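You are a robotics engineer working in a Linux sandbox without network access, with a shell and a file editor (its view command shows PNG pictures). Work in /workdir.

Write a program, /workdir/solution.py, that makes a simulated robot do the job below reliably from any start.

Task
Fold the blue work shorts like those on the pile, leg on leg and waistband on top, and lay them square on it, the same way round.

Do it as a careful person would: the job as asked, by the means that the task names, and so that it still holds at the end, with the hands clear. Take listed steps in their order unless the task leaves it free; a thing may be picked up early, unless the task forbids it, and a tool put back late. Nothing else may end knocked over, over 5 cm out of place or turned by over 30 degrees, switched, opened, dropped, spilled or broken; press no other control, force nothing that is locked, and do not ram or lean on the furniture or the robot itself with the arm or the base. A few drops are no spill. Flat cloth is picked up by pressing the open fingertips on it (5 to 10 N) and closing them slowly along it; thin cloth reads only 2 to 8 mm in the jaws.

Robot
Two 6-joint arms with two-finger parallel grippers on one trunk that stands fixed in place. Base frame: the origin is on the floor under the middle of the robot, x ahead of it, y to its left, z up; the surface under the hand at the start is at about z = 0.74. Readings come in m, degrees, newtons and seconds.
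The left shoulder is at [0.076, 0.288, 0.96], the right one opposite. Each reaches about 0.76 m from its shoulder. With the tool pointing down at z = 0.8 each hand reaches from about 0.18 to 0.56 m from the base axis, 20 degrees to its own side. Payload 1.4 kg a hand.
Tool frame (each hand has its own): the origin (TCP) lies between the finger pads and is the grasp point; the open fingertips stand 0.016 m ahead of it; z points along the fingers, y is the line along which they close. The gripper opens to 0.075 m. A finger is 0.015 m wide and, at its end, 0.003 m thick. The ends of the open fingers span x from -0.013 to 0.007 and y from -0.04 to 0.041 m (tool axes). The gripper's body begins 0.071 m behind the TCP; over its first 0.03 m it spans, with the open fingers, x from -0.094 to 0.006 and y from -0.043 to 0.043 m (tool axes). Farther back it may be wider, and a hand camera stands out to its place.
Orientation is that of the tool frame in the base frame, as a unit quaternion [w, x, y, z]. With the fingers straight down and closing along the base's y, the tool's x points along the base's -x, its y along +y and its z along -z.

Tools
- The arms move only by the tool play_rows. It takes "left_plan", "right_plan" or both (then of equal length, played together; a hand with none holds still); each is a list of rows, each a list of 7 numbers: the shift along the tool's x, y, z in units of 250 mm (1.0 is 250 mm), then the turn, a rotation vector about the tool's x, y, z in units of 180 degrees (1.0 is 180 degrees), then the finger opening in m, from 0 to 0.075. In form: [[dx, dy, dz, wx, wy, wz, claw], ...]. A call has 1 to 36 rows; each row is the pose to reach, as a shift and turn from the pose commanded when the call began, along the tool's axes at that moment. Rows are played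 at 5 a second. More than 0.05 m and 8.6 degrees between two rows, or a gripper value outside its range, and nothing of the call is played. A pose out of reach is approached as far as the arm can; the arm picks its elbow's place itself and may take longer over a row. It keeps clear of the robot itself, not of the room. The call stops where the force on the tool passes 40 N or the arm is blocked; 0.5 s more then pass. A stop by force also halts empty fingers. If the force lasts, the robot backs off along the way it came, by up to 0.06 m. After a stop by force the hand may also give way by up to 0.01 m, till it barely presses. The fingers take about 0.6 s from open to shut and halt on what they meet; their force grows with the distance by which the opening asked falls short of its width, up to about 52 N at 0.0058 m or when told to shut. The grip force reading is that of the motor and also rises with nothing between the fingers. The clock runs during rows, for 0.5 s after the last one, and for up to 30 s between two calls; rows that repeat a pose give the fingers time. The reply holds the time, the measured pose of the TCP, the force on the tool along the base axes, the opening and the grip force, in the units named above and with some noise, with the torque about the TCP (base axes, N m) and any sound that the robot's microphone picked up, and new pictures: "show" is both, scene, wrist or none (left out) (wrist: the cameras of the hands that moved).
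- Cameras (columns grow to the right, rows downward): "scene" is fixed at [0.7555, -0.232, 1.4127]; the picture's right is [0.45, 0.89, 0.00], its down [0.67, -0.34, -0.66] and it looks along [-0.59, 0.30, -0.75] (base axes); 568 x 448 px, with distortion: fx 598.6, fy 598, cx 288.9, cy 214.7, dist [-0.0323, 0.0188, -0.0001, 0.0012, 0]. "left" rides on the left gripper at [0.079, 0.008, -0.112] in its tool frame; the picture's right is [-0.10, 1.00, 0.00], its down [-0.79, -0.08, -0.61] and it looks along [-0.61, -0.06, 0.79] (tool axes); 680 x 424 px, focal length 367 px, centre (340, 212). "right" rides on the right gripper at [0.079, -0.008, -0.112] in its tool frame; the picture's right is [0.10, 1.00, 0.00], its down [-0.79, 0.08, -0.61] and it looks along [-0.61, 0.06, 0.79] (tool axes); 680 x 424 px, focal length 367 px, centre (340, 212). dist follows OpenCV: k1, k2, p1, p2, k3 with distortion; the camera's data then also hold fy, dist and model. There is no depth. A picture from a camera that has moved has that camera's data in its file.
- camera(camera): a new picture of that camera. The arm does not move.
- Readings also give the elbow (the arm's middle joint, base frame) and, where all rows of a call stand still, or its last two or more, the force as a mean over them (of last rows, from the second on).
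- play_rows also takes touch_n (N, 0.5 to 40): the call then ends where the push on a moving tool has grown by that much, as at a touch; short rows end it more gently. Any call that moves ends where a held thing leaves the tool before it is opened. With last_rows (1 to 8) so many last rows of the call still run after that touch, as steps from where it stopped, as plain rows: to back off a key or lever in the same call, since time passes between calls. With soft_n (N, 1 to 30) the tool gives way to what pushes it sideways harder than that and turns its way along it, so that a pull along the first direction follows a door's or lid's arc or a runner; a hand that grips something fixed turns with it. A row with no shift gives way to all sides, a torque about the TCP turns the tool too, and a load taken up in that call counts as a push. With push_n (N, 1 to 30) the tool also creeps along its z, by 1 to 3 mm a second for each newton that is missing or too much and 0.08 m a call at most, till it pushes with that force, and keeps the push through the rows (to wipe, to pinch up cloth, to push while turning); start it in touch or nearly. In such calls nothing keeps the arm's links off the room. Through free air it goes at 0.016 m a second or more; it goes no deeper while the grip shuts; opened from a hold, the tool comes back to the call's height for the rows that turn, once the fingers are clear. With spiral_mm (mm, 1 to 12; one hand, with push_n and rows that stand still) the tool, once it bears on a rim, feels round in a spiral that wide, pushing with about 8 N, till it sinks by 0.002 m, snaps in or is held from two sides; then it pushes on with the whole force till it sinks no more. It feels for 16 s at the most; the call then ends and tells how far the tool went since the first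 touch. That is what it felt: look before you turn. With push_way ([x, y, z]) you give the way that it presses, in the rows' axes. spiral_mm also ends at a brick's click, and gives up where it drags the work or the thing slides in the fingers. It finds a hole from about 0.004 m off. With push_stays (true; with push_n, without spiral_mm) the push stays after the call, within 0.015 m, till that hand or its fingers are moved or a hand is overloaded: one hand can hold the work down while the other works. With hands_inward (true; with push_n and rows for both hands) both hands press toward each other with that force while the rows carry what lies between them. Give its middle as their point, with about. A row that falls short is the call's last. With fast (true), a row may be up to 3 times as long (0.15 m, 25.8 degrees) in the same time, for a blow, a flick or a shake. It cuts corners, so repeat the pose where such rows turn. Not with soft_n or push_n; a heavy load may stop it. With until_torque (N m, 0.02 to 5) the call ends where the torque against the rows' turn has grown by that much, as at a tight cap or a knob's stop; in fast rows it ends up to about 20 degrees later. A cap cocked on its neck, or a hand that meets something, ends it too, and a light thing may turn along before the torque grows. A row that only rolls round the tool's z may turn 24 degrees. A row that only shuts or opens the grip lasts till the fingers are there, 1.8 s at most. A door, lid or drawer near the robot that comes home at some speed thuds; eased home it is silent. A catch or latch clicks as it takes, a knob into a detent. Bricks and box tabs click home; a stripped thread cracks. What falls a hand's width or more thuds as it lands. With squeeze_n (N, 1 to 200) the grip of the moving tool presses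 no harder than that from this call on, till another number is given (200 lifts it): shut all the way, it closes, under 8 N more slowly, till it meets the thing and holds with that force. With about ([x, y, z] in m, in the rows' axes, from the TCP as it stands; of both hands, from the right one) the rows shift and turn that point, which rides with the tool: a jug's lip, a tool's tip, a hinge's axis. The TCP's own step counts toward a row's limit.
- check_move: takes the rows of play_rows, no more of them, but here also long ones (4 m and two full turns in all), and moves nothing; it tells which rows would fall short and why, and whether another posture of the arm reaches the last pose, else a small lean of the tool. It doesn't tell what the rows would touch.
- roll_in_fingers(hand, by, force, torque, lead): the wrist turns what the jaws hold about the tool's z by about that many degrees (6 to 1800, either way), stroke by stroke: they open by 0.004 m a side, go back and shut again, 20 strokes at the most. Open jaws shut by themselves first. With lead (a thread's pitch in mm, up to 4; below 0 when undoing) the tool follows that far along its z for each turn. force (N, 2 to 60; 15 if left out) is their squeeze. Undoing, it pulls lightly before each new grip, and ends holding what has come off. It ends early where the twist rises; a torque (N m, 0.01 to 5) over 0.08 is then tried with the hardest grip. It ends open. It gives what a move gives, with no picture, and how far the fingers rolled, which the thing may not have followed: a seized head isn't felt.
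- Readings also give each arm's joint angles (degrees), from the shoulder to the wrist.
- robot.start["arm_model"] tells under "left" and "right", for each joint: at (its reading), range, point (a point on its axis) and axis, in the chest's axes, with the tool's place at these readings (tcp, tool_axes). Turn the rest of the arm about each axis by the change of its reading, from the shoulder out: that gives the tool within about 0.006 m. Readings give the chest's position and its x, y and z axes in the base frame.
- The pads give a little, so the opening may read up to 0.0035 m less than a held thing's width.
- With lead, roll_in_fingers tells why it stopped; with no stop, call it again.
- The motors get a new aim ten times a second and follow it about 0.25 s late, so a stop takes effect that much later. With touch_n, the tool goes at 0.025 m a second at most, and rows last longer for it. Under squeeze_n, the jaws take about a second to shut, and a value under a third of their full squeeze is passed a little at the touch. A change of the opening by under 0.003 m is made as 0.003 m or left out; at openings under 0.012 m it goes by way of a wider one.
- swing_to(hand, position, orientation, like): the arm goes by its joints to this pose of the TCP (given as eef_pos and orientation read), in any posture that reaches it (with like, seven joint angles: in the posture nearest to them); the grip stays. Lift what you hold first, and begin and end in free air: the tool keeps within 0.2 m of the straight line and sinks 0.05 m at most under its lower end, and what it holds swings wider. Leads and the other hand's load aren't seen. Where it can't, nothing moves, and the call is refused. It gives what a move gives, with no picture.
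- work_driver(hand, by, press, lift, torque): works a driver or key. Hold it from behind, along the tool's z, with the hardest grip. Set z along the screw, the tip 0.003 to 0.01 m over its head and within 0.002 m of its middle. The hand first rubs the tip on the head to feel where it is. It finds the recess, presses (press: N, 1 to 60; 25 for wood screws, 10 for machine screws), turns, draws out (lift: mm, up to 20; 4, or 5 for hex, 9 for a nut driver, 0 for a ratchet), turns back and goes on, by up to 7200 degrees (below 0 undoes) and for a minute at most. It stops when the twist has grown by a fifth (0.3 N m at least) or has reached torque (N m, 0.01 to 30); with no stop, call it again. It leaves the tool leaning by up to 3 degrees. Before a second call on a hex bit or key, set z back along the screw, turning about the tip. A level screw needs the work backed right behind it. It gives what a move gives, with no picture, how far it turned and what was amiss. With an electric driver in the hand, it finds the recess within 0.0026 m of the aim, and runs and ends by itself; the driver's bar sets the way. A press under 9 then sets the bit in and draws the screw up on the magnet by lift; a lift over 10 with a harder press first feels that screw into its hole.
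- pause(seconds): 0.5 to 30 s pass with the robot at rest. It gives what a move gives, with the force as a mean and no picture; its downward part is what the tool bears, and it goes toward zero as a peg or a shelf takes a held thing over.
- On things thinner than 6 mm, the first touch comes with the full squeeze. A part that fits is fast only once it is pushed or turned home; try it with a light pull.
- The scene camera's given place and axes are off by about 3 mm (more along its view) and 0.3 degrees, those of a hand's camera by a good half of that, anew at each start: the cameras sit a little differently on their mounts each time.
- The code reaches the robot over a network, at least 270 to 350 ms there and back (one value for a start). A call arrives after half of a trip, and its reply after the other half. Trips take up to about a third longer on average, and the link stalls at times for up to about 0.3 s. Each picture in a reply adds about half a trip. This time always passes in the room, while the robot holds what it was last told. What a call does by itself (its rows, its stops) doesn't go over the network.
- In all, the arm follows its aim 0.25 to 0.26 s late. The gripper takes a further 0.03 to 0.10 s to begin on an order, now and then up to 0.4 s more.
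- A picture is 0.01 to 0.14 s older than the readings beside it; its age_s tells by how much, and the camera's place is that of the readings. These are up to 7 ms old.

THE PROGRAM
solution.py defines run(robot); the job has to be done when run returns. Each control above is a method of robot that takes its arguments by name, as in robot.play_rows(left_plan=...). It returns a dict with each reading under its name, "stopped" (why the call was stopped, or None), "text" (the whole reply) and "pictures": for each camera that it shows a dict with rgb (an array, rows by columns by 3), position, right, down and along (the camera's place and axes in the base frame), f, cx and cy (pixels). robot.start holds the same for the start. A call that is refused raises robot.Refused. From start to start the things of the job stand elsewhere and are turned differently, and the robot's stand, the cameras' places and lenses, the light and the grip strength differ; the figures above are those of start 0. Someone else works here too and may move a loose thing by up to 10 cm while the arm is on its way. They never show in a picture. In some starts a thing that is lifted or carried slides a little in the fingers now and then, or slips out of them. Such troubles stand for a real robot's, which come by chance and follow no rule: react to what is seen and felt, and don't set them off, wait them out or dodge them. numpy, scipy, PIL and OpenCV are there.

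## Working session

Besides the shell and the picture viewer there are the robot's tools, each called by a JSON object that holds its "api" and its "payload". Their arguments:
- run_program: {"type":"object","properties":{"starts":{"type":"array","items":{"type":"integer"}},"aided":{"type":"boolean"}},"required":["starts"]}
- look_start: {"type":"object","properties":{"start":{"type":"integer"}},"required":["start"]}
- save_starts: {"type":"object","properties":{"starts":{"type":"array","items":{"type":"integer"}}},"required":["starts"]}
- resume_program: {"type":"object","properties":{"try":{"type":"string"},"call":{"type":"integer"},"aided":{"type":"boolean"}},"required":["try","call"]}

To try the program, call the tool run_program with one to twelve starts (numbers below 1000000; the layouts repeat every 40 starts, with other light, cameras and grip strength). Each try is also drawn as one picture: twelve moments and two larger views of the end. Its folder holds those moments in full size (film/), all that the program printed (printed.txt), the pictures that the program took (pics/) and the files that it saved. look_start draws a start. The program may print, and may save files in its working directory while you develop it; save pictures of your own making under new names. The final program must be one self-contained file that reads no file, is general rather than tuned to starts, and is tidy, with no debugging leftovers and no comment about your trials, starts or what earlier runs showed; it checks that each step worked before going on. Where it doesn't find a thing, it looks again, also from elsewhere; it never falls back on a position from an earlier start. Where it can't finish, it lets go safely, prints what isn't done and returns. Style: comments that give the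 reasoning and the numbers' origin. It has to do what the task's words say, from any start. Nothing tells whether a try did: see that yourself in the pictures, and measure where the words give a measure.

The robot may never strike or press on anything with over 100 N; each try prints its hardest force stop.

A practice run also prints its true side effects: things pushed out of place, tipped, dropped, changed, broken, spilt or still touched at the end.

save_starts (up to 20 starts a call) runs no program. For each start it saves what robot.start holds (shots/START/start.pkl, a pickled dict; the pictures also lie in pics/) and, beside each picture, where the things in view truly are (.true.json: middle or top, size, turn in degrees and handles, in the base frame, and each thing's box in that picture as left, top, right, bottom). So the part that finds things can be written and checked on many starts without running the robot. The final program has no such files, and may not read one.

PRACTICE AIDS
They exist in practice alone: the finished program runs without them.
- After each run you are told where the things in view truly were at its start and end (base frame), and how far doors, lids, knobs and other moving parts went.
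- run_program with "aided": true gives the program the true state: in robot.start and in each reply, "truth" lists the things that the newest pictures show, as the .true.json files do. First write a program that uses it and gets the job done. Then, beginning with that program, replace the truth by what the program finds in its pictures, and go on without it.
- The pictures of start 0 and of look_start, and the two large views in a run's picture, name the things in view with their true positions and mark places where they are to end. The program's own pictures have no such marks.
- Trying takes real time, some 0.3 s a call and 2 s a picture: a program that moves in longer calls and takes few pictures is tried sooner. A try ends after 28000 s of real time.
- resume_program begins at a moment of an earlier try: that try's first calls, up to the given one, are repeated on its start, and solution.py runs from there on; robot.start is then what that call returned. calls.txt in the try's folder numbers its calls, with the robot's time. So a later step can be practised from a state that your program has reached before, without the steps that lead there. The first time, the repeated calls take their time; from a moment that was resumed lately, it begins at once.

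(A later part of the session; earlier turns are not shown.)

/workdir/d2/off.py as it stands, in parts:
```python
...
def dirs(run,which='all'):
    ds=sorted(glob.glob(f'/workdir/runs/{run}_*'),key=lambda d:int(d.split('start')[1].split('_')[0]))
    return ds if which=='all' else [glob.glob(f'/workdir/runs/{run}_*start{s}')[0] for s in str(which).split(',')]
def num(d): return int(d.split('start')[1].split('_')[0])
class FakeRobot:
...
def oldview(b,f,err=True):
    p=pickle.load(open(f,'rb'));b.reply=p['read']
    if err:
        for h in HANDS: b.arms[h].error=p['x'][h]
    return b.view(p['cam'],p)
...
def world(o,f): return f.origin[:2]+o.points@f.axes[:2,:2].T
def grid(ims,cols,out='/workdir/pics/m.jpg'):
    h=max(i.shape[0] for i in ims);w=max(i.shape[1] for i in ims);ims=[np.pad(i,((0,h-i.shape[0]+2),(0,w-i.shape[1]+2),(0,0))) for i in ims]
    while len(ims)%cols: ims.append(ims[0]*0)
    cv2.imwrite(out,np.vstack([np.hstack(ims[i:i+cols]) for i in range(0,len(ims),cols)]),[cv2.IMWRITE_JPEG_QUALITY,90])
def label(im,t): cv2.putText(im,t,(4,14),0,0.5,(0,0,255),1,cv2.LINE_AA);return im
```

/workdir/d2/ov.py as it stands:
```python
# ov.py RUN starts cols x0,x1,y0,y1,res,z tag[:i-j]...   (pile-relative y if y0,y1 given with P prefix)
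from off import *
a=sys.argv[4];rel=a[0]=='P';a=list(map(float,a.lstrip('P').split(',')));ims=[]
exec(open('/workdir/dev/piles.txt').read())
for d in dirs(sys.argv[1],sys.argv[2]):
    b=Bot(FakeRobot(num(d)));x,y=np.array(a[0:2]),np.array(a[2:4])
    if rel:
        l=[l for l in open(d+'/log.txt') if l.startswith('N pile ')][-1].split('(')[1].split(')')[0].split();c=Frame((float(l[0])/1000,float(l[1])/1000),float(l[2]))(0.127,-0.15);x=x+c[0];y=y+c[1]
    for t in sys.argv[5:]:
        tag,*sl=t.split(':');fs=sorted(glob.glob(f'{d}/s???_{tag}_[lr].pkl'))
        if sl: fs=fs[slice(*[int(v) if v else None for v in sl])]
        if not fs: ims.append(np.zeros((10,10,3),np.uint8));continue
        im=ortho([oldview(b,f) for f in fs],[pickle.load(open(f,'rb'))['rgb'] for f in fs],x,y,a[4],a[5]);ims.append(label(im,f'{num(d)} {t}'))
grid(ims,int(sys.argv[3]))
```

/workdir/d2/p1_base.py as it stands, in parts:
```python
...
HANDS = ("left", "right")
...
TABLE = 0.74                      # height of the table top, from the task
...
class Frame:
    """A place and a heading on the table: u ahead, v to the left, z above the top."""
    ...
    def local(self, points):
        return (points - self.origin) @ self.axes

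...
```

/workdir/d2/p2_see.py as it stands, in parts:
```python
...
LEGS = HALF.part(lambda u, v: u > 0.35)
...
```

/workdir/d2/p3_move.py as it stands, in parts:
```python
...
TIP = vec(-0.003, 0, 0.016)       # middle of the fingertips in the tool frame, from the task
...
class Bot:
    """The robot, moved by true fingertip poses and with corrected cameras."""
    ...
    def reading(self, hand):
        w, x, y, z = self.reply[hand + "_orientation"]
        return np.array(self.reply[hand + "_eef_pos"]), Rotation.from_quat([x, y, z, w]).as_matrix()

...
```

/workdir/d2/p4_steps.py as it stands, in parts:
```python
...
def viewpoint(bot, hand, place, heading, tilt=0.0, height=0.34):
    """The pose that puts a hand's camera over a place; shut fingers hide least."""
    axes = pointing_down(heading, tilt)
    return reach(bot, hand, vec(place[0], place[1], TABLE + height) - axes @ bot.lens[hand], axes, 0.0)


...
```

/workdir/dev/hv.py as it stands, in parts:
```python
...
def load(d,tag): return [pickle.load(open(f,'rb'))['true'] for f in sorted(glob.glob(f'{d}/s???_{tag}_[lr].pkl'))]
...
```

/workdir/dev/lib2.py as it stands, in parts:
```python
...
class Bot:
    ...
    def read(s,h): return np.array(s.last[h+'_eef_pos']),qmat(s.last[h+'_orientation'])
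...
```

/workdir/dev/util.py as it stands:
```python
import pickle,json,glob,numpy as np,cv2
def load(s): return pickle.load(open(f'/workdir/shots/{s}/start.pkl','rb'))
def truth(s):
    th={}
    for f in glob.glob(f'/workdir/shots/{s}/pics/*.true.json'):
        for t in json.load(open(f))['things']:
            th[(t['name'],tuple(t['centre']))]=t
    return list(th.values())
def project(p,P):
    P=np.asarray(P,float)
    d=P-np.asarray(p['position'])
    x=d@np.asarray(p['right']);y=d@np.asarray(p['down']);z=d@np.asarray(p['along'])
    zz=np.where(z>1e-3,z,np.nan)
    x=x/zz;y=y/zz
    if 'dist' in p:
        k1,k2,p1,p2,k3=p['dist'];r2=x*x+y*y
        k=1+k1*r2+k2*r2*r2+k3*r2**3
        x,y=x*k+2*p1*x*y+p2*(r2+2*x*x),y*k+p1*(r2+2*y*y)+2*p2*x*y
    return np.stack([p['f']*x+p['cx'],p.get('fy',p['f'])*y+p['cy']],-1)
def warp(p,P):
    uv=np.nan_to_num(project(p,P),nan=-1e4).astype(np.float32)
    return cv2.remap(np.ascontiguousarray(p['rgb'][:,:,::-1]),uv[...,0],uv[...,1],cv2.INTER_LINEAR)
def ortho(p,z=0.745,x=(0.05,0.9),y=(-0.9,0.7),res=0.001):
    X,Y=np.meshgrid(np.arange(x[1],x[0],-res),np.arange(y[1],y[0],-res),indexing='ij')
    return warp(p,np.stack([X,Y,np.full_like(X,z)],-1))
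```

View /workdir/pics/m.jpg

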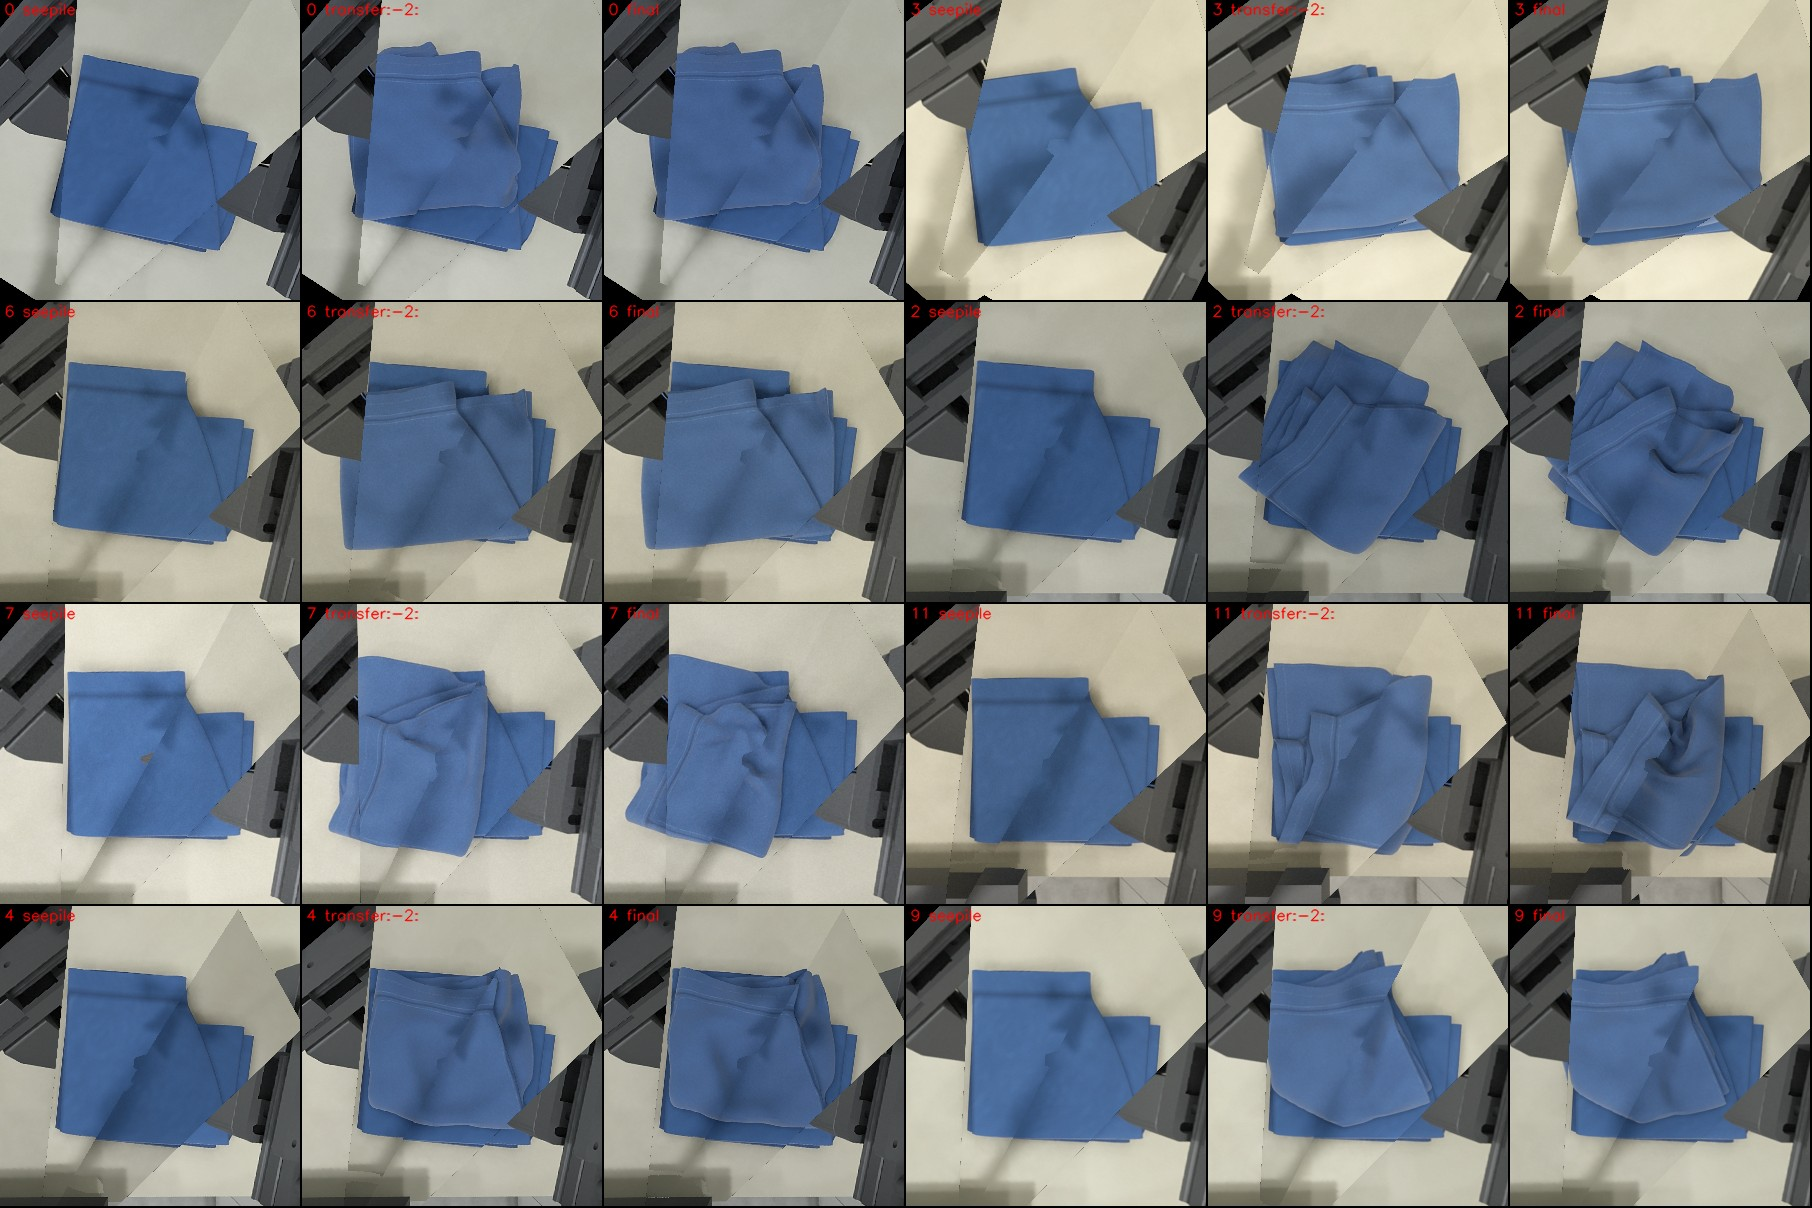

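```bash
cd /workdir/d2; cat > t3.py <<'E'
from off import *
ims=[]
for d in dirs('013','0,2,3,6,7,11'):
    p=pickle.load(open(sorted(glob.glob(d+'/s???_foldband_r.pkl'))[0],'rb'));ims.append(label(cv2.resize(p['rgb'][:,:,::-1],None,fx=0.8,fy=0.8),str(num(d))))
grid(ims,3)
E
python3 t3.py; grep -A1 -E "fold_band" /workdir/runs/013*start3/log.txt | cut -c1-200
```

```text
[106.7|431] fold_band |r [ 462 -209 939] e[0 1 3] F[-1 -1 0] g0.0 q[ 18 40 57 83 94 -47]
     T HR(701 -125 743) HL(704 -105 766) WL(228 -50 768) WR(218 -57 748) N(200 131 754) top 28
[109.3|433] fold_band/pinch |l [250 34 807] e[0 3 1] F[0 1 2] g69.9 q[ 57 28 106 43 88 -29]
     T HR(701 -125 743) HL(704 -105 766) WL(228 -50 768) WR(218 -57 748) N(200 131 754) top 28
[112.0|446] fold_band/pinch |l [249 31 743] e[-1 0 -3] F[ 1 1 14] g69.9 q[ 57 36 110 31 88 -29]
     T HR(701 -125 743) HL(704 -105 766) WL(228 -50 767) WR(218 -57 748) N(200 131 753) top 27
[114.7|493] fold_band/pinch |l [259 38 743] e[-25 3 -3] F[-3 0 14] g8.4 q[ 54 39 105 37 84 -32]
     T HR(692 -123 743) HL(691 -100 768) WL(236 -28 769) WR(230 -39 752) N(200 119 750) top 43
[116.9|529] fold_band/pinch |l [278 36 782] e[-6 0 -4] F[ 2 -3 -3] g7.3 q[ 53 34 102 42 88 -33]
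     T HR(692 -123 743) HL(692 -102 766) WL(256 -33 788) WR(260 -39 756) N(218 97 754) top 73
--
[119.6|553] fold_band |l [250 43 937] e[ 1 -2 -3] F[ 2 0 -1] g7.3 q[ 56 18 89 70 88 -29]
     T HR(577 -121 743) HL(577 -100 766) WL(224 -24 940) WR(225 -25 906) N(194 105 902) top 226
[120.8|560] fold_band |r [ 463 -209 938] e[1 0 3] F[-2 -1 0] g0.0 q[ 18 40 57 83 94 -47]
     T HR(577 -121 743) HL(577 -100 766) WL(224 -24 940) WR(225 -25 906) N(193 105 902) top 226
--
[124.6|590] fold_band |l [467 104 767] e[ 1 -1 -3] F[-7 3 0] g7.3 q[ 27 69 41 77 82 -59]
     T HR(549 -126 743) HL(552 -106 765) WL(447 32 788) WR(443 22 764) N(407 178 770) top 61
[127.7|618] fold_band |l [556 110 825] e[ 0 0 -5] F[ 8 -2 2] g35.5 q[ 26 62 43 63 94 -60]
     T HR(549 -126 743) HL(552 -106 765) WL(576 29 770) WR(461 16 770) N(495 178 811) top 71
[130.0|632] fold_band/look_from_both_sides |l [370 219 950] e[ 2 -1 -2] F[0 0 0] g0.0 q[ 20 15 90 73 88 -60] |r [ 371 -156 952] e[2 0 0] F[1 2 1] g0.0 q[ 30 22 81 77 90 -48]
     T HR(549 -126 743) HL(552 -106 765) WL(576 29 770) WR(461 16 769) N(491 177 811) top 71
```

View /workdir/pics/m.jpg

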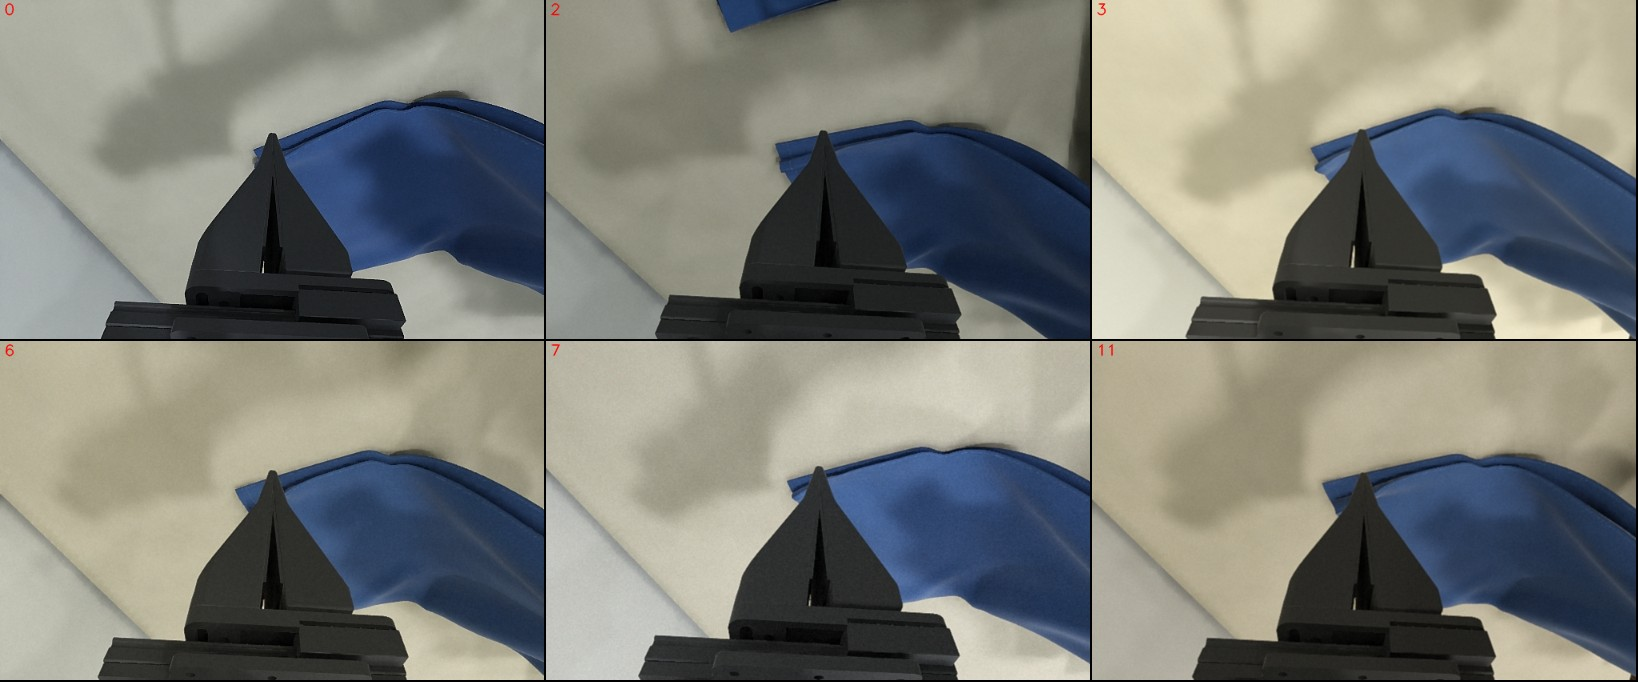

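```bash
cd /workdir/dev; ls; grep -n "def fold2" -A32 $(grep -l "def fold2" *.py | tail -1) | cut -c1-220; for d in /workdir/runs/012*; do echo == ${d##*start}; grep -E "^N (up|land|swept|packet|f2|fold2|band|gap)" $d/log.txt | cut -c1-150; done | head -70
```

```text
a1.py
a2.py
a3.py
a4.py
a5.py
a6.py
consts.txt
crop.py
e1.py
e2.py
e3.py
e4.py
e5.py
e6.py
e7.py
e8.py
e9.py
h1.py
h2.py
hv.py
kin.py
lg.sh
lib0.py
lib1.py
lib2.py
mk.sh
mont.py
outline.npy
outline2.npy
ov.py
pattern.txt
piles.txt
q1.py
q2.py
q3.py
util.py
views.pkl
vis.py
17:def fold2(b,G,ang,op=0.065,force=16,near=0.006,back=0.19,hgt=0.2,v=-0.12,more=0.0,side=0.14):
18-    u=Uv(ang);s0=near+op;p=G(near+op/2,v);R=ori(ang-90)
19-    b.go('over2',must=True,left=(on(p,R,op,0.07),R,op),right=PARK['right'])
20-    b.pinch(force=force,n=8,thick=0.006,lift=0.04,left=(p,R,op,u*op/2))
21-    ub=(back-G(0,v)[0])/u[0];v2=v+side*(0.14-ub)
22-    W=lambda L: track(b,'left',[(G(a,w,z),lean(t,ang)@R) for a,w,z,t in L],ang)
23-    b.go('f2a',step=0.03,must=True,hold=1,left=W([(s0+0.02,v,hgt*0.7,0),(min(s0,ub+0.05),(v+v2)/2,hgt,0),(ub,v2,hgt,0)]));state(b,'up',G)
24-    uh=(np.array(shorts(b)['own_corners'][0])-G(0,0))@u;ut=uh+0.068-s0+more;log('uh-ub',uh-ub)
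25-    b.go('f2b',step=0.03,must=True,left=W([(ut-0.2,v2,hgt*0.97,0),(ut-0.1,v2,hgt*0.8,-5),(ut-0.03,v2,hgt*0.45,-10),(ut,v2,0.03,-15)]))
26-    w=W([(ut+0.01,v2,0.028,-10),(ut+s0+0.01,v2,0.024,0),(ut+s0+0.01,v2,0.09,0)])
27-    b.go('rel2',step=0.02,left=[(*w[0],0.035),(),w[1],w[2]])
28-    return G(uh-0.06,v2-0.04)
29-def drag_side(b,K,ang,size,v0,op=0.055,force=14,lift=0.11,ug=0.11,inner=0.045):
30-    P,ap=pile(b);v=Uv(ang+90);T=lambda L:track(b,'right',L)
31-    p=K(ug,0.012+inner-op/2);R=b.arm['right'].reach(p+A(0,0,0.03),ori(ang),ang);R=lean(8,ang+90)@R
32-    b.go('over3',must=True,right=(on(p,R,op,0.08),R,op),show='wrist')
33-    b.pinch(force=force,n=8,thick=0.002,lift=0.03,right=(p,R,op,v*op/2))
34-    ue=-0.127+ug;ve=-0.135+0.012+inner;R=ori(ap)
35-    b.go('drag1',step=0.03,must=True,show='both',right=T([(P(ue,0.27,lift*0.8),R),(P(ue,0.17,lift+0.01),R),(P(ue,0.1,lift),R)]))
36-    b.go('drag2',step=0.03,must=True,show='both',right=T([(P(ue,0.05,0.07),R),(P(ue,ve,0.05),R)]))
37-    b.go('rel3',step=0.02,right=T([(P(ue,ve-0.01,0.05),R,0.035),(P(ue,ve-0.011,0.05),R),(P(ue,ve-op,0.05),R),(P(ue,ve-op,0.12),R)]))
38-def drag_corner(b,K,ang,size,v0,op=0.06,force=12,head=54,lift=0.075,diag=0,ins=0.025):
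39-    P,ap=pile(b);d=Uv(ap+head);K2=Gat(P(-0.13,-0.138)+0.4*d,ap);T=lambda L:track(b,'right',L)
40-    push(b,'right',K(0.08,0.13),K2(0.08,0.13),f=10,op=0.07,turn=ap-ang,tag='slide2');state(b,'slide2',P)
41-    K,ang,size,v0=packet(b,look1(b,'slid2',K2(0.1,0.13),[(0.17,ap+70),(0.17,ap)]),K2(0.13,0.15),ap)
42-    a=ang+diag;w=Uv(a);c=K(0.005,v0+ins*(diag==0)+0.005);p=c+w*(op/2+0.008*(diag>0));R=b.arm['right'].reach(p+A(0,0,0.03),ori(a-90 if diag else a-80),a-90 if diag==0 else None) if diag==0 else b.arm['right'].reach(p+A
43-    b.go('over3',must=True,right=(on(p,R,op,0.08),R,op),show='wrist')
44-    b.pinch(force=force,n=8,thick=0.012,lift=0.03,right=(p,R,op,w*op/2))
45-    g=Rz(-ang)@(p+w*op/2-K(0,0));e=P(-0.13+g[0],-0.138+g[1]);s=b.goal['right'][0];R=ori(ap+diag-90+10*(diag==0))
46-    b.go('drag1',step=0.03,must=True,show='both',right=T([(s-0.02*d+A(0,0,0.035),R),(e+0.27*d+A(0,0,lift),R),(e+0.18*d+A(0,0,lift),R)]))
47-    b.go('drag2',step=0.03,must=True,show='both',right=T([(e+A(0,0,0.052),R)]))
48-    u=Uv(ap+diag);b.go('rel3',step=0.02,right=T([(e-0.01*u+A(0,0,0.052),R,0.035),(e-0.011*u+A(0,0,0.052),R),(e-0.05*u+A(0,0,0.06),R),(e-0.05*u+A(0,0,0.13),R)]))
49-def hang(b,K,ang,size,v0,op=0.065,force=14,vg=0.16):
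== 0
== 11
== 13
== 2
== 3
== 5
== 6
== 7
```

```bash
cd /workdir/runs; for d in 012*; do echo == ${d##*start}; grep -E -A1 "pinch|lift|f2a|f2b|rel2" $d/log.txt | awk '/over2/{p=1} {print}' | grep -A1 -E "f2a|f2b|rel2" | grep -v '^--' | cut -c1-135 ; done | grep -E "==|T " 
```

```text
== 0
     T HR(504 -111 742) HL(495 -83 777) WL(160 21 963) WR(156 34 931) N(133 141 902) top 0.97 open 0.37
     T HR(504 -111 742) HL(496 -95 777) WL(462 20 807) WR(455 30 775) N(429 150 777) top 0.807 open 0.24
     T HR(504 -111 742) HL(496 -95 777) WL(582 1 745) WR(572 9 768) N(582 184 760) top 0.779 open 0.3
== 11
     T HR(516 -120 743) HL(496 -93 776) WL(170 -4 959) WR(144 21 931) N(118 69 892) top 0.962 open 0.39
     T HR(516 -121 743) HL(496 -95 776) WL(478 4 800) WR(457 26 786) N(416 48 775) top 0.803 open 0.25
     T HR(516 -120 743) HL(496 -95 776) WL(558 -8 746) WR(525 3 795) N(457 42 783) top 0.795 open 0.27
== 13
     T HR(496 -87 742) HL(482 -80 773) WL(151 32 948) WR(157 27 906) N(155 181 914) top 0.965 open 0.35
     T HR(496 -87 742) HL(482 -83 772) WL(442 31 800) WR(434 19 769) N(433 178 786) top 0.801 open 0.24
     T HR(496 -87 742) HL(482 -83 772) WL(571 6 744) WR(552 -3 765) N(575 177 769) top 0.781 open 0.3
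== 2
     T HR(645 -110 743) HL(626 -93 773) WL(282 -5 957) WR(272 2 923) N(237 94 909) top 0.963 open 0.39
     T HR(645 -111 743) HL(626 -95 773) WL(579 16 781) WR(574 17 763) N(533 130 769) top 0.793 open 0.25
     T HR(645 -111 743) HL(627 -95 773) WL(703 6 745) WR(679 6 779) N(693 181 769) top 0.786 open 0.3
== 3
     T HR(591 -132 743) HL(568 -119 775) WL(242 11 955) WR(233 13 919) N(213 121 896) top 0.96 open 0.37
     T HR(592 -132 743) HL(569 -129 767) WL(545 6 791) WR(538 4 764) N(519 124 771) top 0.796 open 0.24
     T HR(592 -132 743) HL(569 -129 767) WL(668 -21 749) WR(652 -25 778) N(675 151 766) top 0.784 open 0.3
== 5
     T HR(511 -106 743) HL(499 -53 772) WL(159 30 958) WR(154 35 928) N(140 144 885) top 0.965 open 0.37
     T HR(511 -106 742) HL(500 -63 778) WL(467 37 807) WR(457 38 776) N(432 157 775) top 0.807 open 0.25
     T HR(511 -106 742) HL(500 -63 778) WL(586 13 745) WR(574 13 773) N(585 188 764) top 0.779 open 0.3
== 6
     T HR(521 -113 743) HL(508 -73 784) WL(163 16 944) WR(180 18 885) N(148 61 891) top 0.961 open 0.37
     T HR(525 -114 742) HL(513 -96 781) WL(527 31 792) WR(520 24 775) N(511 58 775) top 0.804 open 0.25
     T HR(526 -114 742) HL(513 -95 782) WL(638 9 768) WR(523 19 774) N(516 49 770) top 0.801 open 0.27
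== 7
     T HR(597 -111 743) HL(581 -85 763) WL(239 -14 959) WR(218 5 942) N(186 87 923) top 0.965 open 0.39
     T HR(598 -111 743) HL(582 -87 763) WL(586 16 788) WR(574 33 768) N(536 92 776) top 0.795 open 0.26
     T HR(598 -111 743) HL(582 -87 763) WL(691 9 749) WR(657 22 781) N(680 185 770) top 0.785 open 0.31
```

```bash
cd /workdir/d2; cat > vis.py <<'E'
from off import *
exec(open('p4_steps.py').read())
b=Bot(FakeRobot(3));d=dirs('013','3')[0]
MASK={}
for h,f in (('right','s017_foldband_r.pkl'),('left','s018_foldband_l.pkl')):
    v=oldview(b,d+'/'+f);m=cv2.morphologyEx((v.kind==0).astype(np.uint8),cv2.MORPH_OPEN,np.ones((9,9)));n,l=cv2.connectedComponents(m);m=(l==l[400,340]).astype(np.uint8)
    MASK[h]=cv2.dilate(m,np.ones((9,9)));tcp,ax=b.reading(h);MASK[h+'c']=((v.given[0]-tcp)@ax,v.given[1]@ax)
b=Bot(FakeRobot(3))
def vis(hand,way,o,f):
    c,A=MASK[hand+'c'];pos=way.tip-way.axes@TIP+way.axes@c;A=A@way.axes.T
    P=np.c_[world(o,f),TABLE+o.top];s=(P-pos)@A.T;uv=s[:,:2]/s[:,2:]*367+(340,212);ok=(s[:,2]>0)&(uv[:,0]>6)&(uv[:,0]<674)&(uv[:,1]>6)&(uv[:,1]<418)
    i=np.clip(uv,0,(679,423)).astype(int);ok&=MASK[hand][i[:,1],i[:,0]]==0
    sl=np.degrees(np.arctan2(np.linalg.norm((P-pos)[:,:2],axis=1),pos[2]-P[:,2]))
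    return ok,sl,pos
def show(ok): return ''.join('#' if x else '.' for x in ok[::8])
if __name__=='__main__':
    legs=Frame((0.09,0.17),0)
    print(np.round(LEGS.points[::8]*1000).astype(int).tolist())
    for u,v,hd,t,z in ((0.31,-0.45,65,-5,0.33),(0.31,-0.52,65,-10,0.3),(0.3,-0.5,70,-20,0.33),(0.25,-0.5,50,-20,0.33),(0.25,-0.45,90,-20,0.33),(0.2,-0.45,20,-20,0.33),(0.3,-0.55,75,-10,0.3),(0.33,-0.5,90,-20,0.32)):
        w=viewpoint(b,'right',legs(u,v),hd,t,z);ok,sl,pos=vis('right',w,LEGS,legs);print(u,v,hd,t,z,show(ok),sl[ok].min().round(),sl[ok].max().round(),pos,w.tip,np.degrees(np.arccos(-w.axes[2,2])).round())
E
python3 vis.py
```

```text
[[350, -304], [366, -306], [382, -307], [398, -308], [414, -310], [430, -311], [446, -313], [462, -314], [478, -314], [482, -300], [481, -284], [480, -268], [480, -252], [480, -236], [480, -220], [480, -204], [480, -188], [480, -172], [480, -156], [480, -140], [480, -124], [480, -108], [480, -92], [480, -76], [480, -60], [480, -44], [469, -33], [453, -32], [437, -30], [422, -28], [406, -27], [390, -25], [374, -23], [358, -21]]
0.31 -0.45 65 -5 0.33 ..############.................... 26.0 41.0 [ 0.4  -0.28  1.07] [ 0.423 -0.213  0.936] 5.0Traceback (most recent call last):
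  File "/workdir/d2/vis.py", line 20, in <module>
    w=viewpoint(b,'right',legs(u,v),hd,t,z);ok,sl,pos=vis('right',w,LEGS,legs);print(u,v,hd,t,z,show(ok),sl[ok].min().round(),sl[ok].max().round(),pos,w.tip,np.degrees(np.arccos(-w.axes[2,2])).round())
                                                                                                         ~~~~~~~~~~^^
    return umr_minimum(a, axis, None, out, keepdims, initial, where)
ValueError: zero-size array to reduction operation minimum which has no identity
```

```bash
cd /workdir/d2; python3 - <<'E'
s=open('vis.py').read()
s=s.replace("m=(l==l[400,340]).astype(np.uint8)","m=(l==np.bincount(l[300:,250:430][m[300:,250:430]>0]).argmax()).astype(np.uint8);m=np.maximum.accumulate(m,0)")
s=s.replace("sl[ok].min().round(),sl[ok].max().round()","sl.min().round(),sl.max().round()")
s=s.replace("b=Bot(FakeRobot(3))\ndef","b=Bot(FakeRobot(3));print([(h,MASK[h].mean().round(2),MASK[h][:,::40].argmax(0)) for h in HANDS]) if __name__=='__main__' else 0\ndef")
open('vis.py','w').write(s)
E
python3 vis.py | tail -n +1 | cut -c1-250
```

```text
[('left', np.float64(0.4), array([  0,   0,   0,  96, 232, 336, 299, 240, 176, 178, 234, 286, 366, 364, 400,   0,   0])), ('right', np.float64(0.19), array([  0,   0,   0, 394, 369, 368, 285, 233, 170, 189, 248, 305, 337,   0,   0,   0,   0]))]
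[[350, -304], [366, -306], [382, -307], [398, -308], [414, -310], [430, -311], [446, -313], [462, -314], [478, -314], [482, -300], [481, -284], [480, -268], [480, -252], [480, -236], [480, -220], [480, -204], [480, -188], [480, -172], [480, -156], [4
0.31 -0.45 65 -5 0.33 ..############.................... 25.0 54.0 [ 0.4  -0.28  1.07] [ 0.423 -0.213  0.936] 5.0
0.31 -0.52 65 -10 0.3 .................................. 37.0 60.0 [ 0.4  -0.35  1.04] [ 0.418 -0.294  0.9  ] 10.0
0.3 -0.5 70 -20 0.33 .......####....................... 32.0 57.0 [ 0.39  -0.33   1.069] [ 0.394 -0.296  0.922] 20.0
0.25 -0.5 50 -20 0.33 .................................. 34.0 58.0 [ 0.34  -0.33   1.069] [ 0.356 -0.3    0.922] 20.0
0.25 -0.45 90 -20 0.33 #######################........... 29.0 56.0 [ 0.34  -0.28   1.069] [ 0.333 -0.247  0.922] 20.0
0.2 -0.45 20 -20 0.33 ..............................#### 34.0 58.0 [ 0.283 -0.281  1.068] [ 0.319 -0.262  0.922] 17.0
0.3 -0.55 75 -10 0.3 ......#######..................... 41.0 62.0 [ 0.39 -0.38  1.04] [ 0.398 -0.321  0.9  ] 10.0
0.33 -0.5 90 -20 0.32 ....##########.................... 32.0 57.0 [ 0.42  -0.33   1.059] [ 0.413 -0.297  0.912] 20.0
```

```bash
cd /workdir/d2; cat > t4.py <<'E'
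from vis import *
import itertools
res=[]
for u,v,hd,t,z in itertools.product((0.2,0.26,0.32,0.38),(-0.3,-0.36,-0.42,-0.48),(30,50,70,90,105),(-10,5,20),(0.3,0.36)):
    sc=[]
    for legs in (Frame((0.09,0.15),0),Frame((0.06,0.2),8),Frame((0.1,0.13),-8)):
        try: w=viewpoint(b,'right',legs(u,v),hd,t,z)
        except Failed: sc.append(0);continue
        ok,sl,pos=vis('right',w,LEGS,legs);sc.append(ok.mean())
    res.append((round(min(sc),2),u,v,hd,t,z,show(ok),np.round(legs.local(w.tip),2)))
for r in sorted(res,key=lambda r:-r[0])[:14]: print(*r)
E
python3 t4.py
```

```text
1.0 0.2 -0.48 30 20 0.36 ################################## [ 0.29 -0.4   0.27]
0.99 0.2 -0.42 30 20 0.36 .################################# [ 0.29 -0.34  0.27]
0.97 0.26 -0.48 30 20 0.3 ################################## [ 0.35 -0.4   0.21]
0.96 0.32 -0.48 105 5 0.3 ################################## [ 0.28 -0.4   0.18]
0.95 0.26 -0.42 30 20 0.3 ..################################ [ 0.35 -0.34  0.21]
0.94 0.26 -0.48 30 20 0.36 .################################# [ 0.35 -0.4   0.27]
0.92 0.2 -0.48 90 5 0.36 ########...####################### [ 0.18 -0.39  0.24]
0.92 0.32 -0.42 105 -10 0.36 ################################## [ 0.29 -0.37  0.22]
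0.92 0.32 -0.48 105 -10 0.36 ################################## [ 0.29 -0.43  0.22]
0.91 0.2 -0.42 90 -10 0.36 ########...####################### [ 0.18 -0.36  0.22]
0.91 0.32 -0.48 50 20 0.3 #################...############## [ 0.38 -0.37  0.21]
0.91 0.32 -0.48 105 5 0.36 #######...######################## [ 0.28 -0.4   0.24]
0.9 0.26 -0.36 90 -10 0.3 ################################## [ 0.24 -0.3   0.16]
0.9 0.32 -0.42 30 5 0.3 ##########...##################### [ 0.39 -0.36  0.18]
```

```bash
cd /workdir/d2; python3 ov.py 013 0,3,7,11,2,6 4 0.15,0.75,-0.2,0.25,0.00125,0.008 foldleg:2: smoothandadvance; python3 - <<'E'
import pickle,glob
p=pickle.load(open(sorted(glob.glob('/workdir/runs/013*start3/s*final_r.pkl'))[0],'rb'))
for t in p['read']['truth']: print({k:v for k,v in t.items() if k not in('box','boxes')})
E
```

```text
{'name': 'blue work shorts', 'centre': [0.394, -0.587, 0.783], 'corners': [[0.314, -0.733, 0.794], [0.508, -0.75, 0.758], [0.501, -0.442, 0.782], [0.274, -0.468, 0.799]], 'top_z': 0.815, 'own_corners': [[0.508, -0.75, 0.758], [0.51, -0.746, 0.786], [0.529, -0.607, 0.779], [0.508, -0.639, 0.79]], 'lies_open': 0.28, 'neck': [0.498, -0.449, 0.8]}
{'name': 'folded blue shorts', 'centre': [0.398, -0.614, 0.764], 'size': [0.317, 0.278, 0.016], 'yaw': -81.0, 'tilt': 0, 'foot_top_z': [0.756, 0.772]}
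{'name': 'folded blue shorts', 'centre': [0.381, -0.613, 0.748], 'size': [0.317, 0.278, 0.016], 'yaw': -84.0, 'tilt': 0, 'foot_top_z': [0.737, 0.758]}
```

View /workdir/pics/m.jpg

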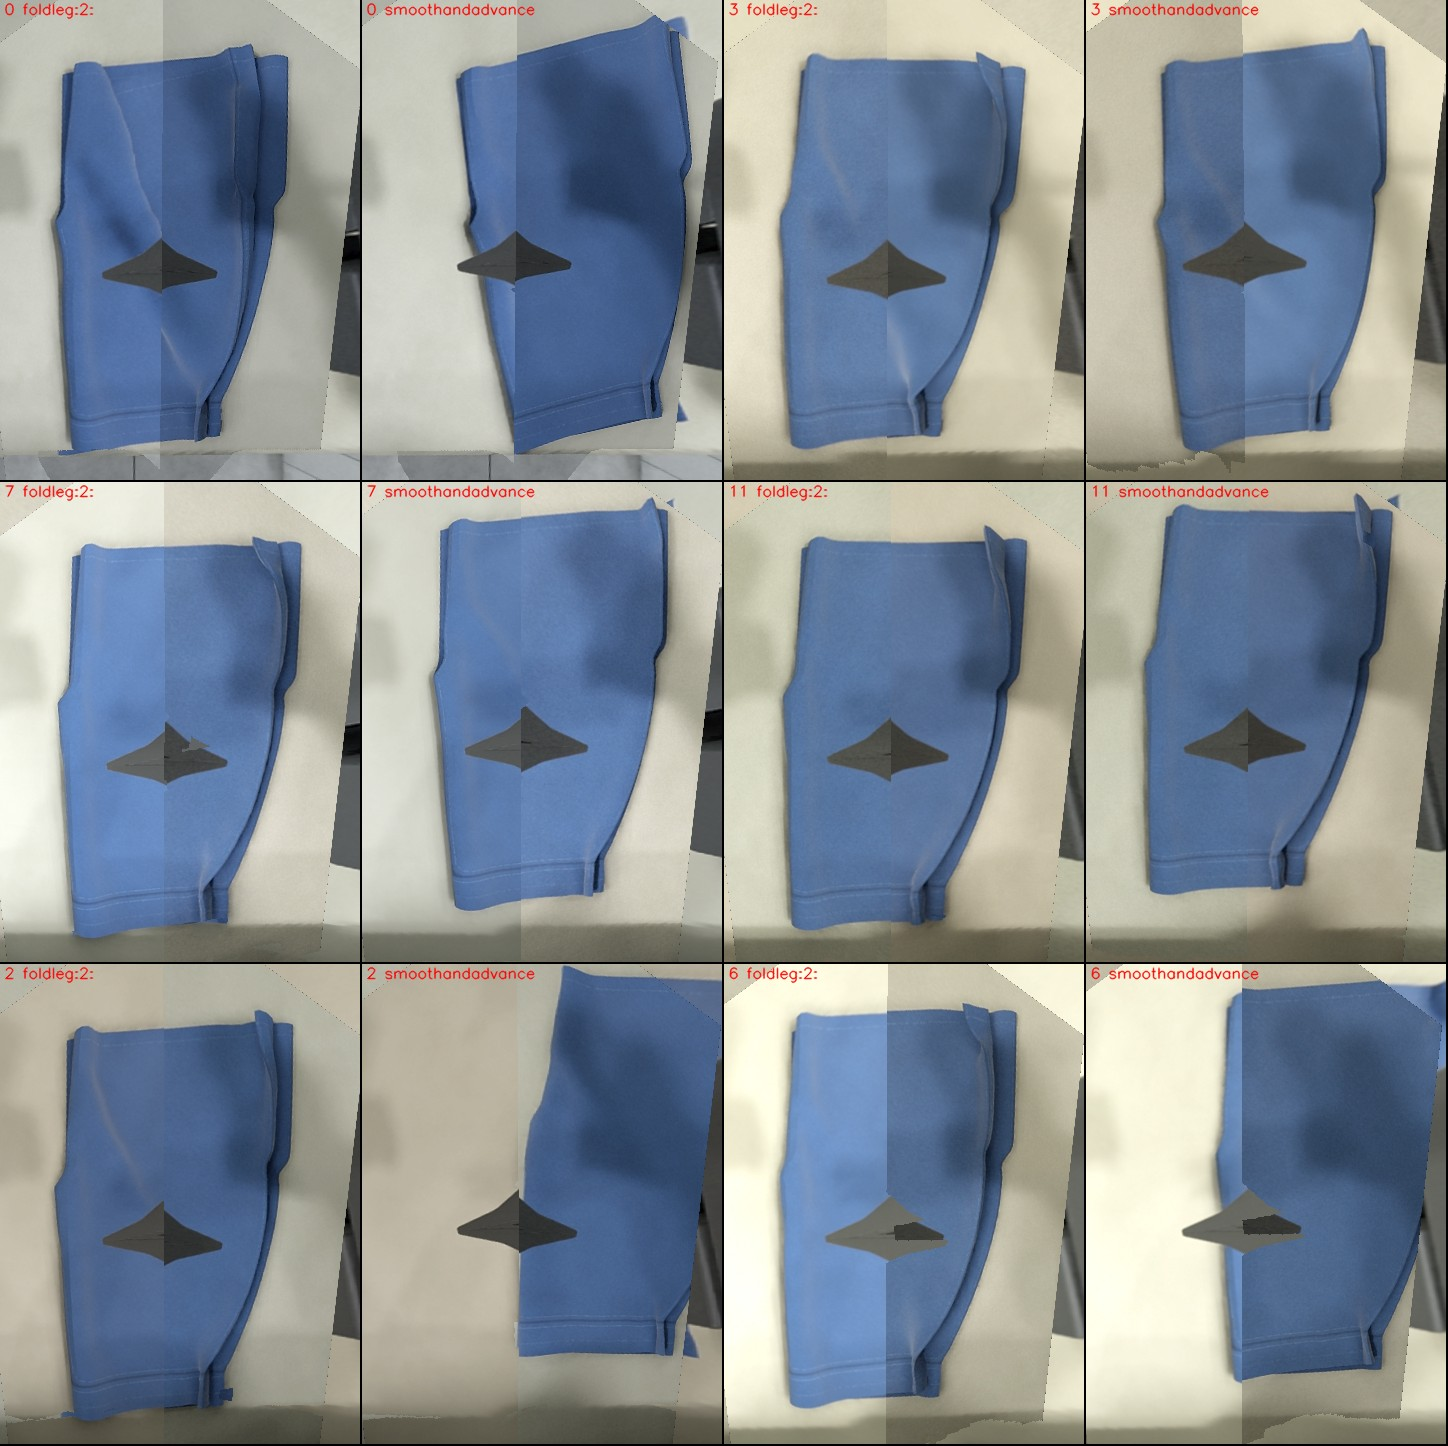

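```bash
cd /workdir/dev; grep -n "fold2(\|def fold2\|def band\|def f2" e*.py | cut -c1-260; ls /workdir/runs | cut -c1-3 | sort -u | tr '\n' ' '
```

```text
e4.py:26:def band_grip(b,op=0.06,depth=0.02,hinge=8,drift=0.0):
e5.py:36:def band_grip(b,op=0.05,depth=0.03,hinge=5,yaw=60,out=22,ins=0.03):
e6.py:49:def band(b):
e7.py:12:def band4(b,G,ang,op=0.075,force=16,u=0.03,yaw=0):
e8.py:12:        fold2(b,G,ang,**F);look(b,'packet');state(b,'packet',G)
e9.py:11:        c=fold2(b,G,ang,**F);V=look(b,'packet',c);state(b,'packet',G)
002 004 005 006 007 008 009 010 011 012 013 
```

```bash
cd /workdir/dev; sed -n 26,52p e4.py | cut -c1-240; echo ......; sed -n 36,60p e5.py | cut -c1-240; echo .....; sed -n 1,45p e7.py | cut -c1-240
```

```text
def band_grip(b,op=0.06,depth=0.02,hinge=8,drift=0.0):
    t=shorts(b);c=np.array(t['own_corners']);n=np.array(t['neck']);r=(c[2]+c[3])/2;r[0]=max(c[2][0],c[3][0]);r[1]=max(c[2][1],c[3][1])
    n=n+A(0.008,0,0);v=n-r;v[2]=0;v/=np.linalg.norm(v);u=A(v[1],-v[0],0);a=np.degrees(np.arctan2(u[1],u[0]))
    P={'left':n-0.022*v+depth*u,'right':r+0.025*v+depth*u}
    for yaw,out in [(75,22),(75,30),(60,25),(-90,35),(-90,45),(45,30)]:
        R={h:Rz(a)@grip_ori(s,yaw,out,hinge) for h,s in (('left',1),('right',-1))}
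        if b.free((yaw,out),**{h:[(tip(P[h],R[h],op,0.06)+A(0,0.04*s,0),R[h],op),(tip(P[h],R[h],op,0.0),)] for h,s in (('left',1),('right',-1))}): break
    b.go(tag='over2',**{h:(tip(P[h],R[h],op,0.06)+A(0,0.02*s,0),R[h],op) for h,s in (('left',1),('right',-1))},show='both')
    b.pinch(**{h:(P[h],R[h],op,drift*u) for h in HANDS})
    return {h:grip_ori(s,yaw,out,hinge) for h,s in (('left',1),('right',-1))}
def tips(b,h):
    p,R=b.aim(h);return p+R@A(-0.003,0,0.016)
def hang_fold(b,R,roll=0,xh=0.54,yc=-0.03):
    D=np.linalg.norm(tips(b,'left')-tips(b,'right'));log('D',D);m=(tips(b,'left')+tips(b,'right'))/2
    def two(x,z,f,roll=0,y=yc):
        Q=rv([np.radians(roll),0,0]);o={}
        for h,s in (('left',1),('right',-1)):
            Rh=Q@lean(f,0)@R[h];o[h]=(at(A(x,y,TZ+z)+Q@A(0,s*D/2,0),Rh),Rh)
        return o
    def run(W,tag,**kw): b.go(tag=tag,**{h:[w[h] for w in W] for h in HANDS},**kw)
    run([two(m[0]+0.06,0.15,10,0,m[1]),two(0.46,0.3,35,roll/2)],'up1',step=0.04,show='both')
    run([two(xh,0.50,70,roll)],'hang',step=0.04,hold=3,show='both')
    run([two(xh,0.47,68,roll),two(xh-0.1,0.37,45,roll/2),two(xh-0.22,0.24,15)],'lay',step=0.03,show='both')
    run([two(xh-0.14,0.21,15),two(xh-0.02,0.10,20),two(xh+0.03,0.02,20)],'fold2',step=0.03,show='both')
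    b.go(tag='rel2',step=0.02,**{h:[(b.aim(h)[0]+A(0.012,0,0),None,0.03),(),(b.aim(h)[0]+A(0.03,0,0.005),),(b.aim(h)[0]+A(0.03,0.03*s,0.08),)] for h,s in (('left',1),('right',-1))})
    b.go(tag='look',left=(A(0.40,0.25,0.98),ori(-80)),right=(A(0.40,-0.33,0.98),ori(80)),show='both')
def stiff(b,G):
......
def band_grip(b,op=0.05,depth=0.03,hinge=5,yaw=60,out=22,ins=0.03):
    t=shorts(b);c=np.array(t['own_corners']);n=np.array(t['neck']);r=(c[2]+c[3])/2;r[0]=max(c[2][0],c[3][0]);r[1]=max(c[2][1],c[3][1])
    n=n+A(0.008,0,0);v=n-r;v[2]=0;v/=np.linalg.norm(v);u=A(v[1],-v[0],0);a=np.degrees(np.arctan2(u[1],u[0]))
    if abs(a)>35 or np.linalg.norm(n-r)<0.13: raise Stop('bad band')
    P={'left':n-ins*v+depth*u,'right':r+ins*v+depth*u}
    for dy in (0,-10,-20):
        R={h:Rz(a)@grip_ori(s,yaw+dy*np.sign(yaw),out,hinge) for h,s in SIDE.items()}
        if b.free((yaw,dy),**{h:[(on(P[h],R[h],op,0.06)+A(0,0.04*s,0),R[h],op),(on(P[h],R[h],op,0.0),)] for h,s in SIDE.items()}): break
    b.go('over2',**{h:(on(P[h],R[h],op,0.06)+A(0,0.02*s,0),R[h],op) for h,s in SIDE.items()},show='both',must=True)
    b.pinch(thick=0.005,**{h:(P[h],R[h],op,ZERO) for h in HANDS})
    return {h:Rz(-a)@R[h] for h in HANDS}
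def hang_fold(b,R,roll=0,xh=0.52,yc=-0.0,spin=0):
    l,r=b.goal['left'][0],b.goal['right'][0];D=np.linalg.norm(l-r)+0.005;log('D',D);m=(l+r)/2
    def two(x,z,f,roll=0,y=yc,k=0):
        Q=rv([np.radians(roll),0,0]);o={}
        for h,s in SIDE.items():
            Rh=Q@lean(f,0)@R[h]@rv([0,0,-np.radians(s*spin*k)]);o[h]=(A(x,y,TZ+z)+Q@A(0,s*D/2,0),Rh)
        return o
    def run(W,tag,**kw): b.go(tag,**{h:[w[h] for w in W] for h in HANDS},**kw)
    run([two(m[0]+0.04,0.15,10,0,m[1]),two(0.44,0.3,40,roll/2)],'up1',step=0.04,show='both')
    run([two(xh,0.48,80,roll)],'hang',step=0.04,hold=4,show='both')
    run([two(xh,0.45,78,roll),two(xh-0.1,0.36,50,roll/2,k=0.3),two(xh-0.22,0.23,20,k=0.5)],'lay',step=0.03,show='both')
    run([two(xh-0.14,0.20,15,k=0.7),two(xh-0.02,0.10,20,k=1),two(xh+0.02,0.025,20,k=1)],'fold2',step=0.03,show='both')
    b.go('rel2',step=0.02,**{h:[(b.goal[h][0]+A(0.012,0,0),None,0.03),(),(b.goal[h][0]+A(0.03,0,0.005),),(b.goal[h][0]+A(0.03,0.03*s,0.08),)] for h,s in SIDE.items()})
    look(b,'end',0.4,yc)
.....
def hem4(b,G,ang,op=0.075,force=8,u=0.45):
    P={'left':G(u,-0.05-op/2),'right':G(u,-0.295+op/2)};R={h:b.arm[h].reach(P[h]+A(0,0,0.04),ori(ang),ang) for h in HANDS}
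    b.go('over2',must=True,**{h:(on(P[h],R[h],op,0.05),R[h],op) for h in HANDS})
    b.pinch(force=force,n=8,thick=0.005,lift=0.05,**{h:(P[h],R[h],op,ZERO) for h in HANDS})
    r=u-0.274;W={h:[] for h in HANDS}
    for a in np.radians([45,75,105,135,160,180]):
        for h in HANDS:
            p=P[h]+Uv(ang)*(r*np.cos(a)-r)+A(0,0,0.022+0.85*r*np.sin(a));W[h].append((p,b.arm[h].reach(p,ori(ang,-10),ang)))
    b.go('f2a',step=0.03,show='both',must=True,**{h:w[:2] for h,w in W.items()})
    b.go('f2b',step=0.03,must=True,**{h:w[2:] for h,w in W.items()})
    b.go('rel2',step=0.02,**{h:[(None,None,0.04),(),(b.goal[h][0]+A(-0.04,0,0.005),),(b.goal[h][0]+A(-0.04,0.02*SIDE[h],0.08),)] for h in HANDS})
def band4(b,G,ang,op=0.075,force=16,u=0.03,yaw=0):
    P={'left':G(u,-0.042 if yaw==0 else -0.025),'right':G(u,-0.155 if yaw==0 else -0.17)}
    R={h:ori(ang,-20) if yaw==0 else ori(ang+s*yaw,-15) for h,s in SIDE.items()}
    if yaw==0:
        del P['left'];P['right']=G(u,-0.12)
    b.go('over2',must=True,**{h:(on(P[h],R[h],op,0.06),R[h],op) for h in P})
    b.pinch(force=force,n=8,thick=0.006,lift=0.05,**{h:(P[h],R[h],op,ZERO) for h in P})
    r=0.274-u;W={h:[] for h in P}
    for a in np.radians([45,75,105,135,160,180]):
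        for h in P:
            p=P[h]+Uv(ang)*(r-r*np.cos(a))+A(0,0,0.022+0.8*r*np.sin(a));W[h].append((p,b.arm[h].reach(p,R[h],ang)))
    b.go('f2a',step=0.03,show='both',must=True,**{h:w[:2] for h,w in W.items()})
    b.go('f2b',step=0.03,must=True,**{h:w[2:] for h,w in W.items()})
    b.go('rel2',step=0.02,**{h:[(None,None,0.04),(),(b.goal[h][0]+A(-0.02,0.02*SIDE[h],0.08),)] for h in P})
def mid4(b,G,ang,op=0.075,force=20):
    p=G(0.27,-0.14);R=ori(ang+90);R=b.arm['right'].reach(p+A(0,0,0.04),R,ang+90)
    b.go('over2',must=True,right=(on(p,R,op,0.06),R,op))
    b.pinch(force=force,n=8,thick=0.005,lift=0.05,right=(p,R,op,ZERO))
    q=p+A(0,0,0.28);b.go('f2a',right=(q,b.arm['right'].reach(q,R)),show='both');b.snap('left')
    b.go('f2b',step=0.03,right=[(p+A(-0.04,0,0.15),),(p+A(-0.17,0,0.03),R)])
    b.go('rel2',right=[(None,None,0.05),(),(p+A(-0.19,0,0.1),)])
def run(robot):
    k=which(robot);b=Bot(robot);G,ang=survey(b)
    S,H,T,K={0:((7,5),dict(),hem4,dict()),3:((8,6),dict(anchor=1),hem4,dict(force=16)),5:((6,4),dict(taut=0.75),hem4,dict(force=24)),
      6:((7,5),dict(anchor=1,taut=0.97),hem4,dict(force=16,op=0.05)),7:((9,7),dict(taut=0.6),band4,dict()),11:((7,5),dict(anchor=1,yaw=-25),band4,dict(force=24)),
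      13:((7,7),dict(yaw=-25),band4,dict(force=20,u=0.045,yaw=75)),2:((7,5),dict(taut=0.8,over=0.02,anchor=1),mid4,dict())}[k]
    try:
        slide(b,G,ang,(0.185,0.19),0,[(0.27,0.19),(0.29,-0.12)],S);G,ang=frame(b.last['truth']);log('at',G(0,0),ang,shorts(b)['own_corners'])
        look(b,'slid',0.42,0.19)
        fold_corner(b,G,ang);fold_hem(b,G,ang,**H)
        look(b,'half')
        T(b,G,ang,**K);look(b,'end')
    except Stop as e: log('stopped',e)
```

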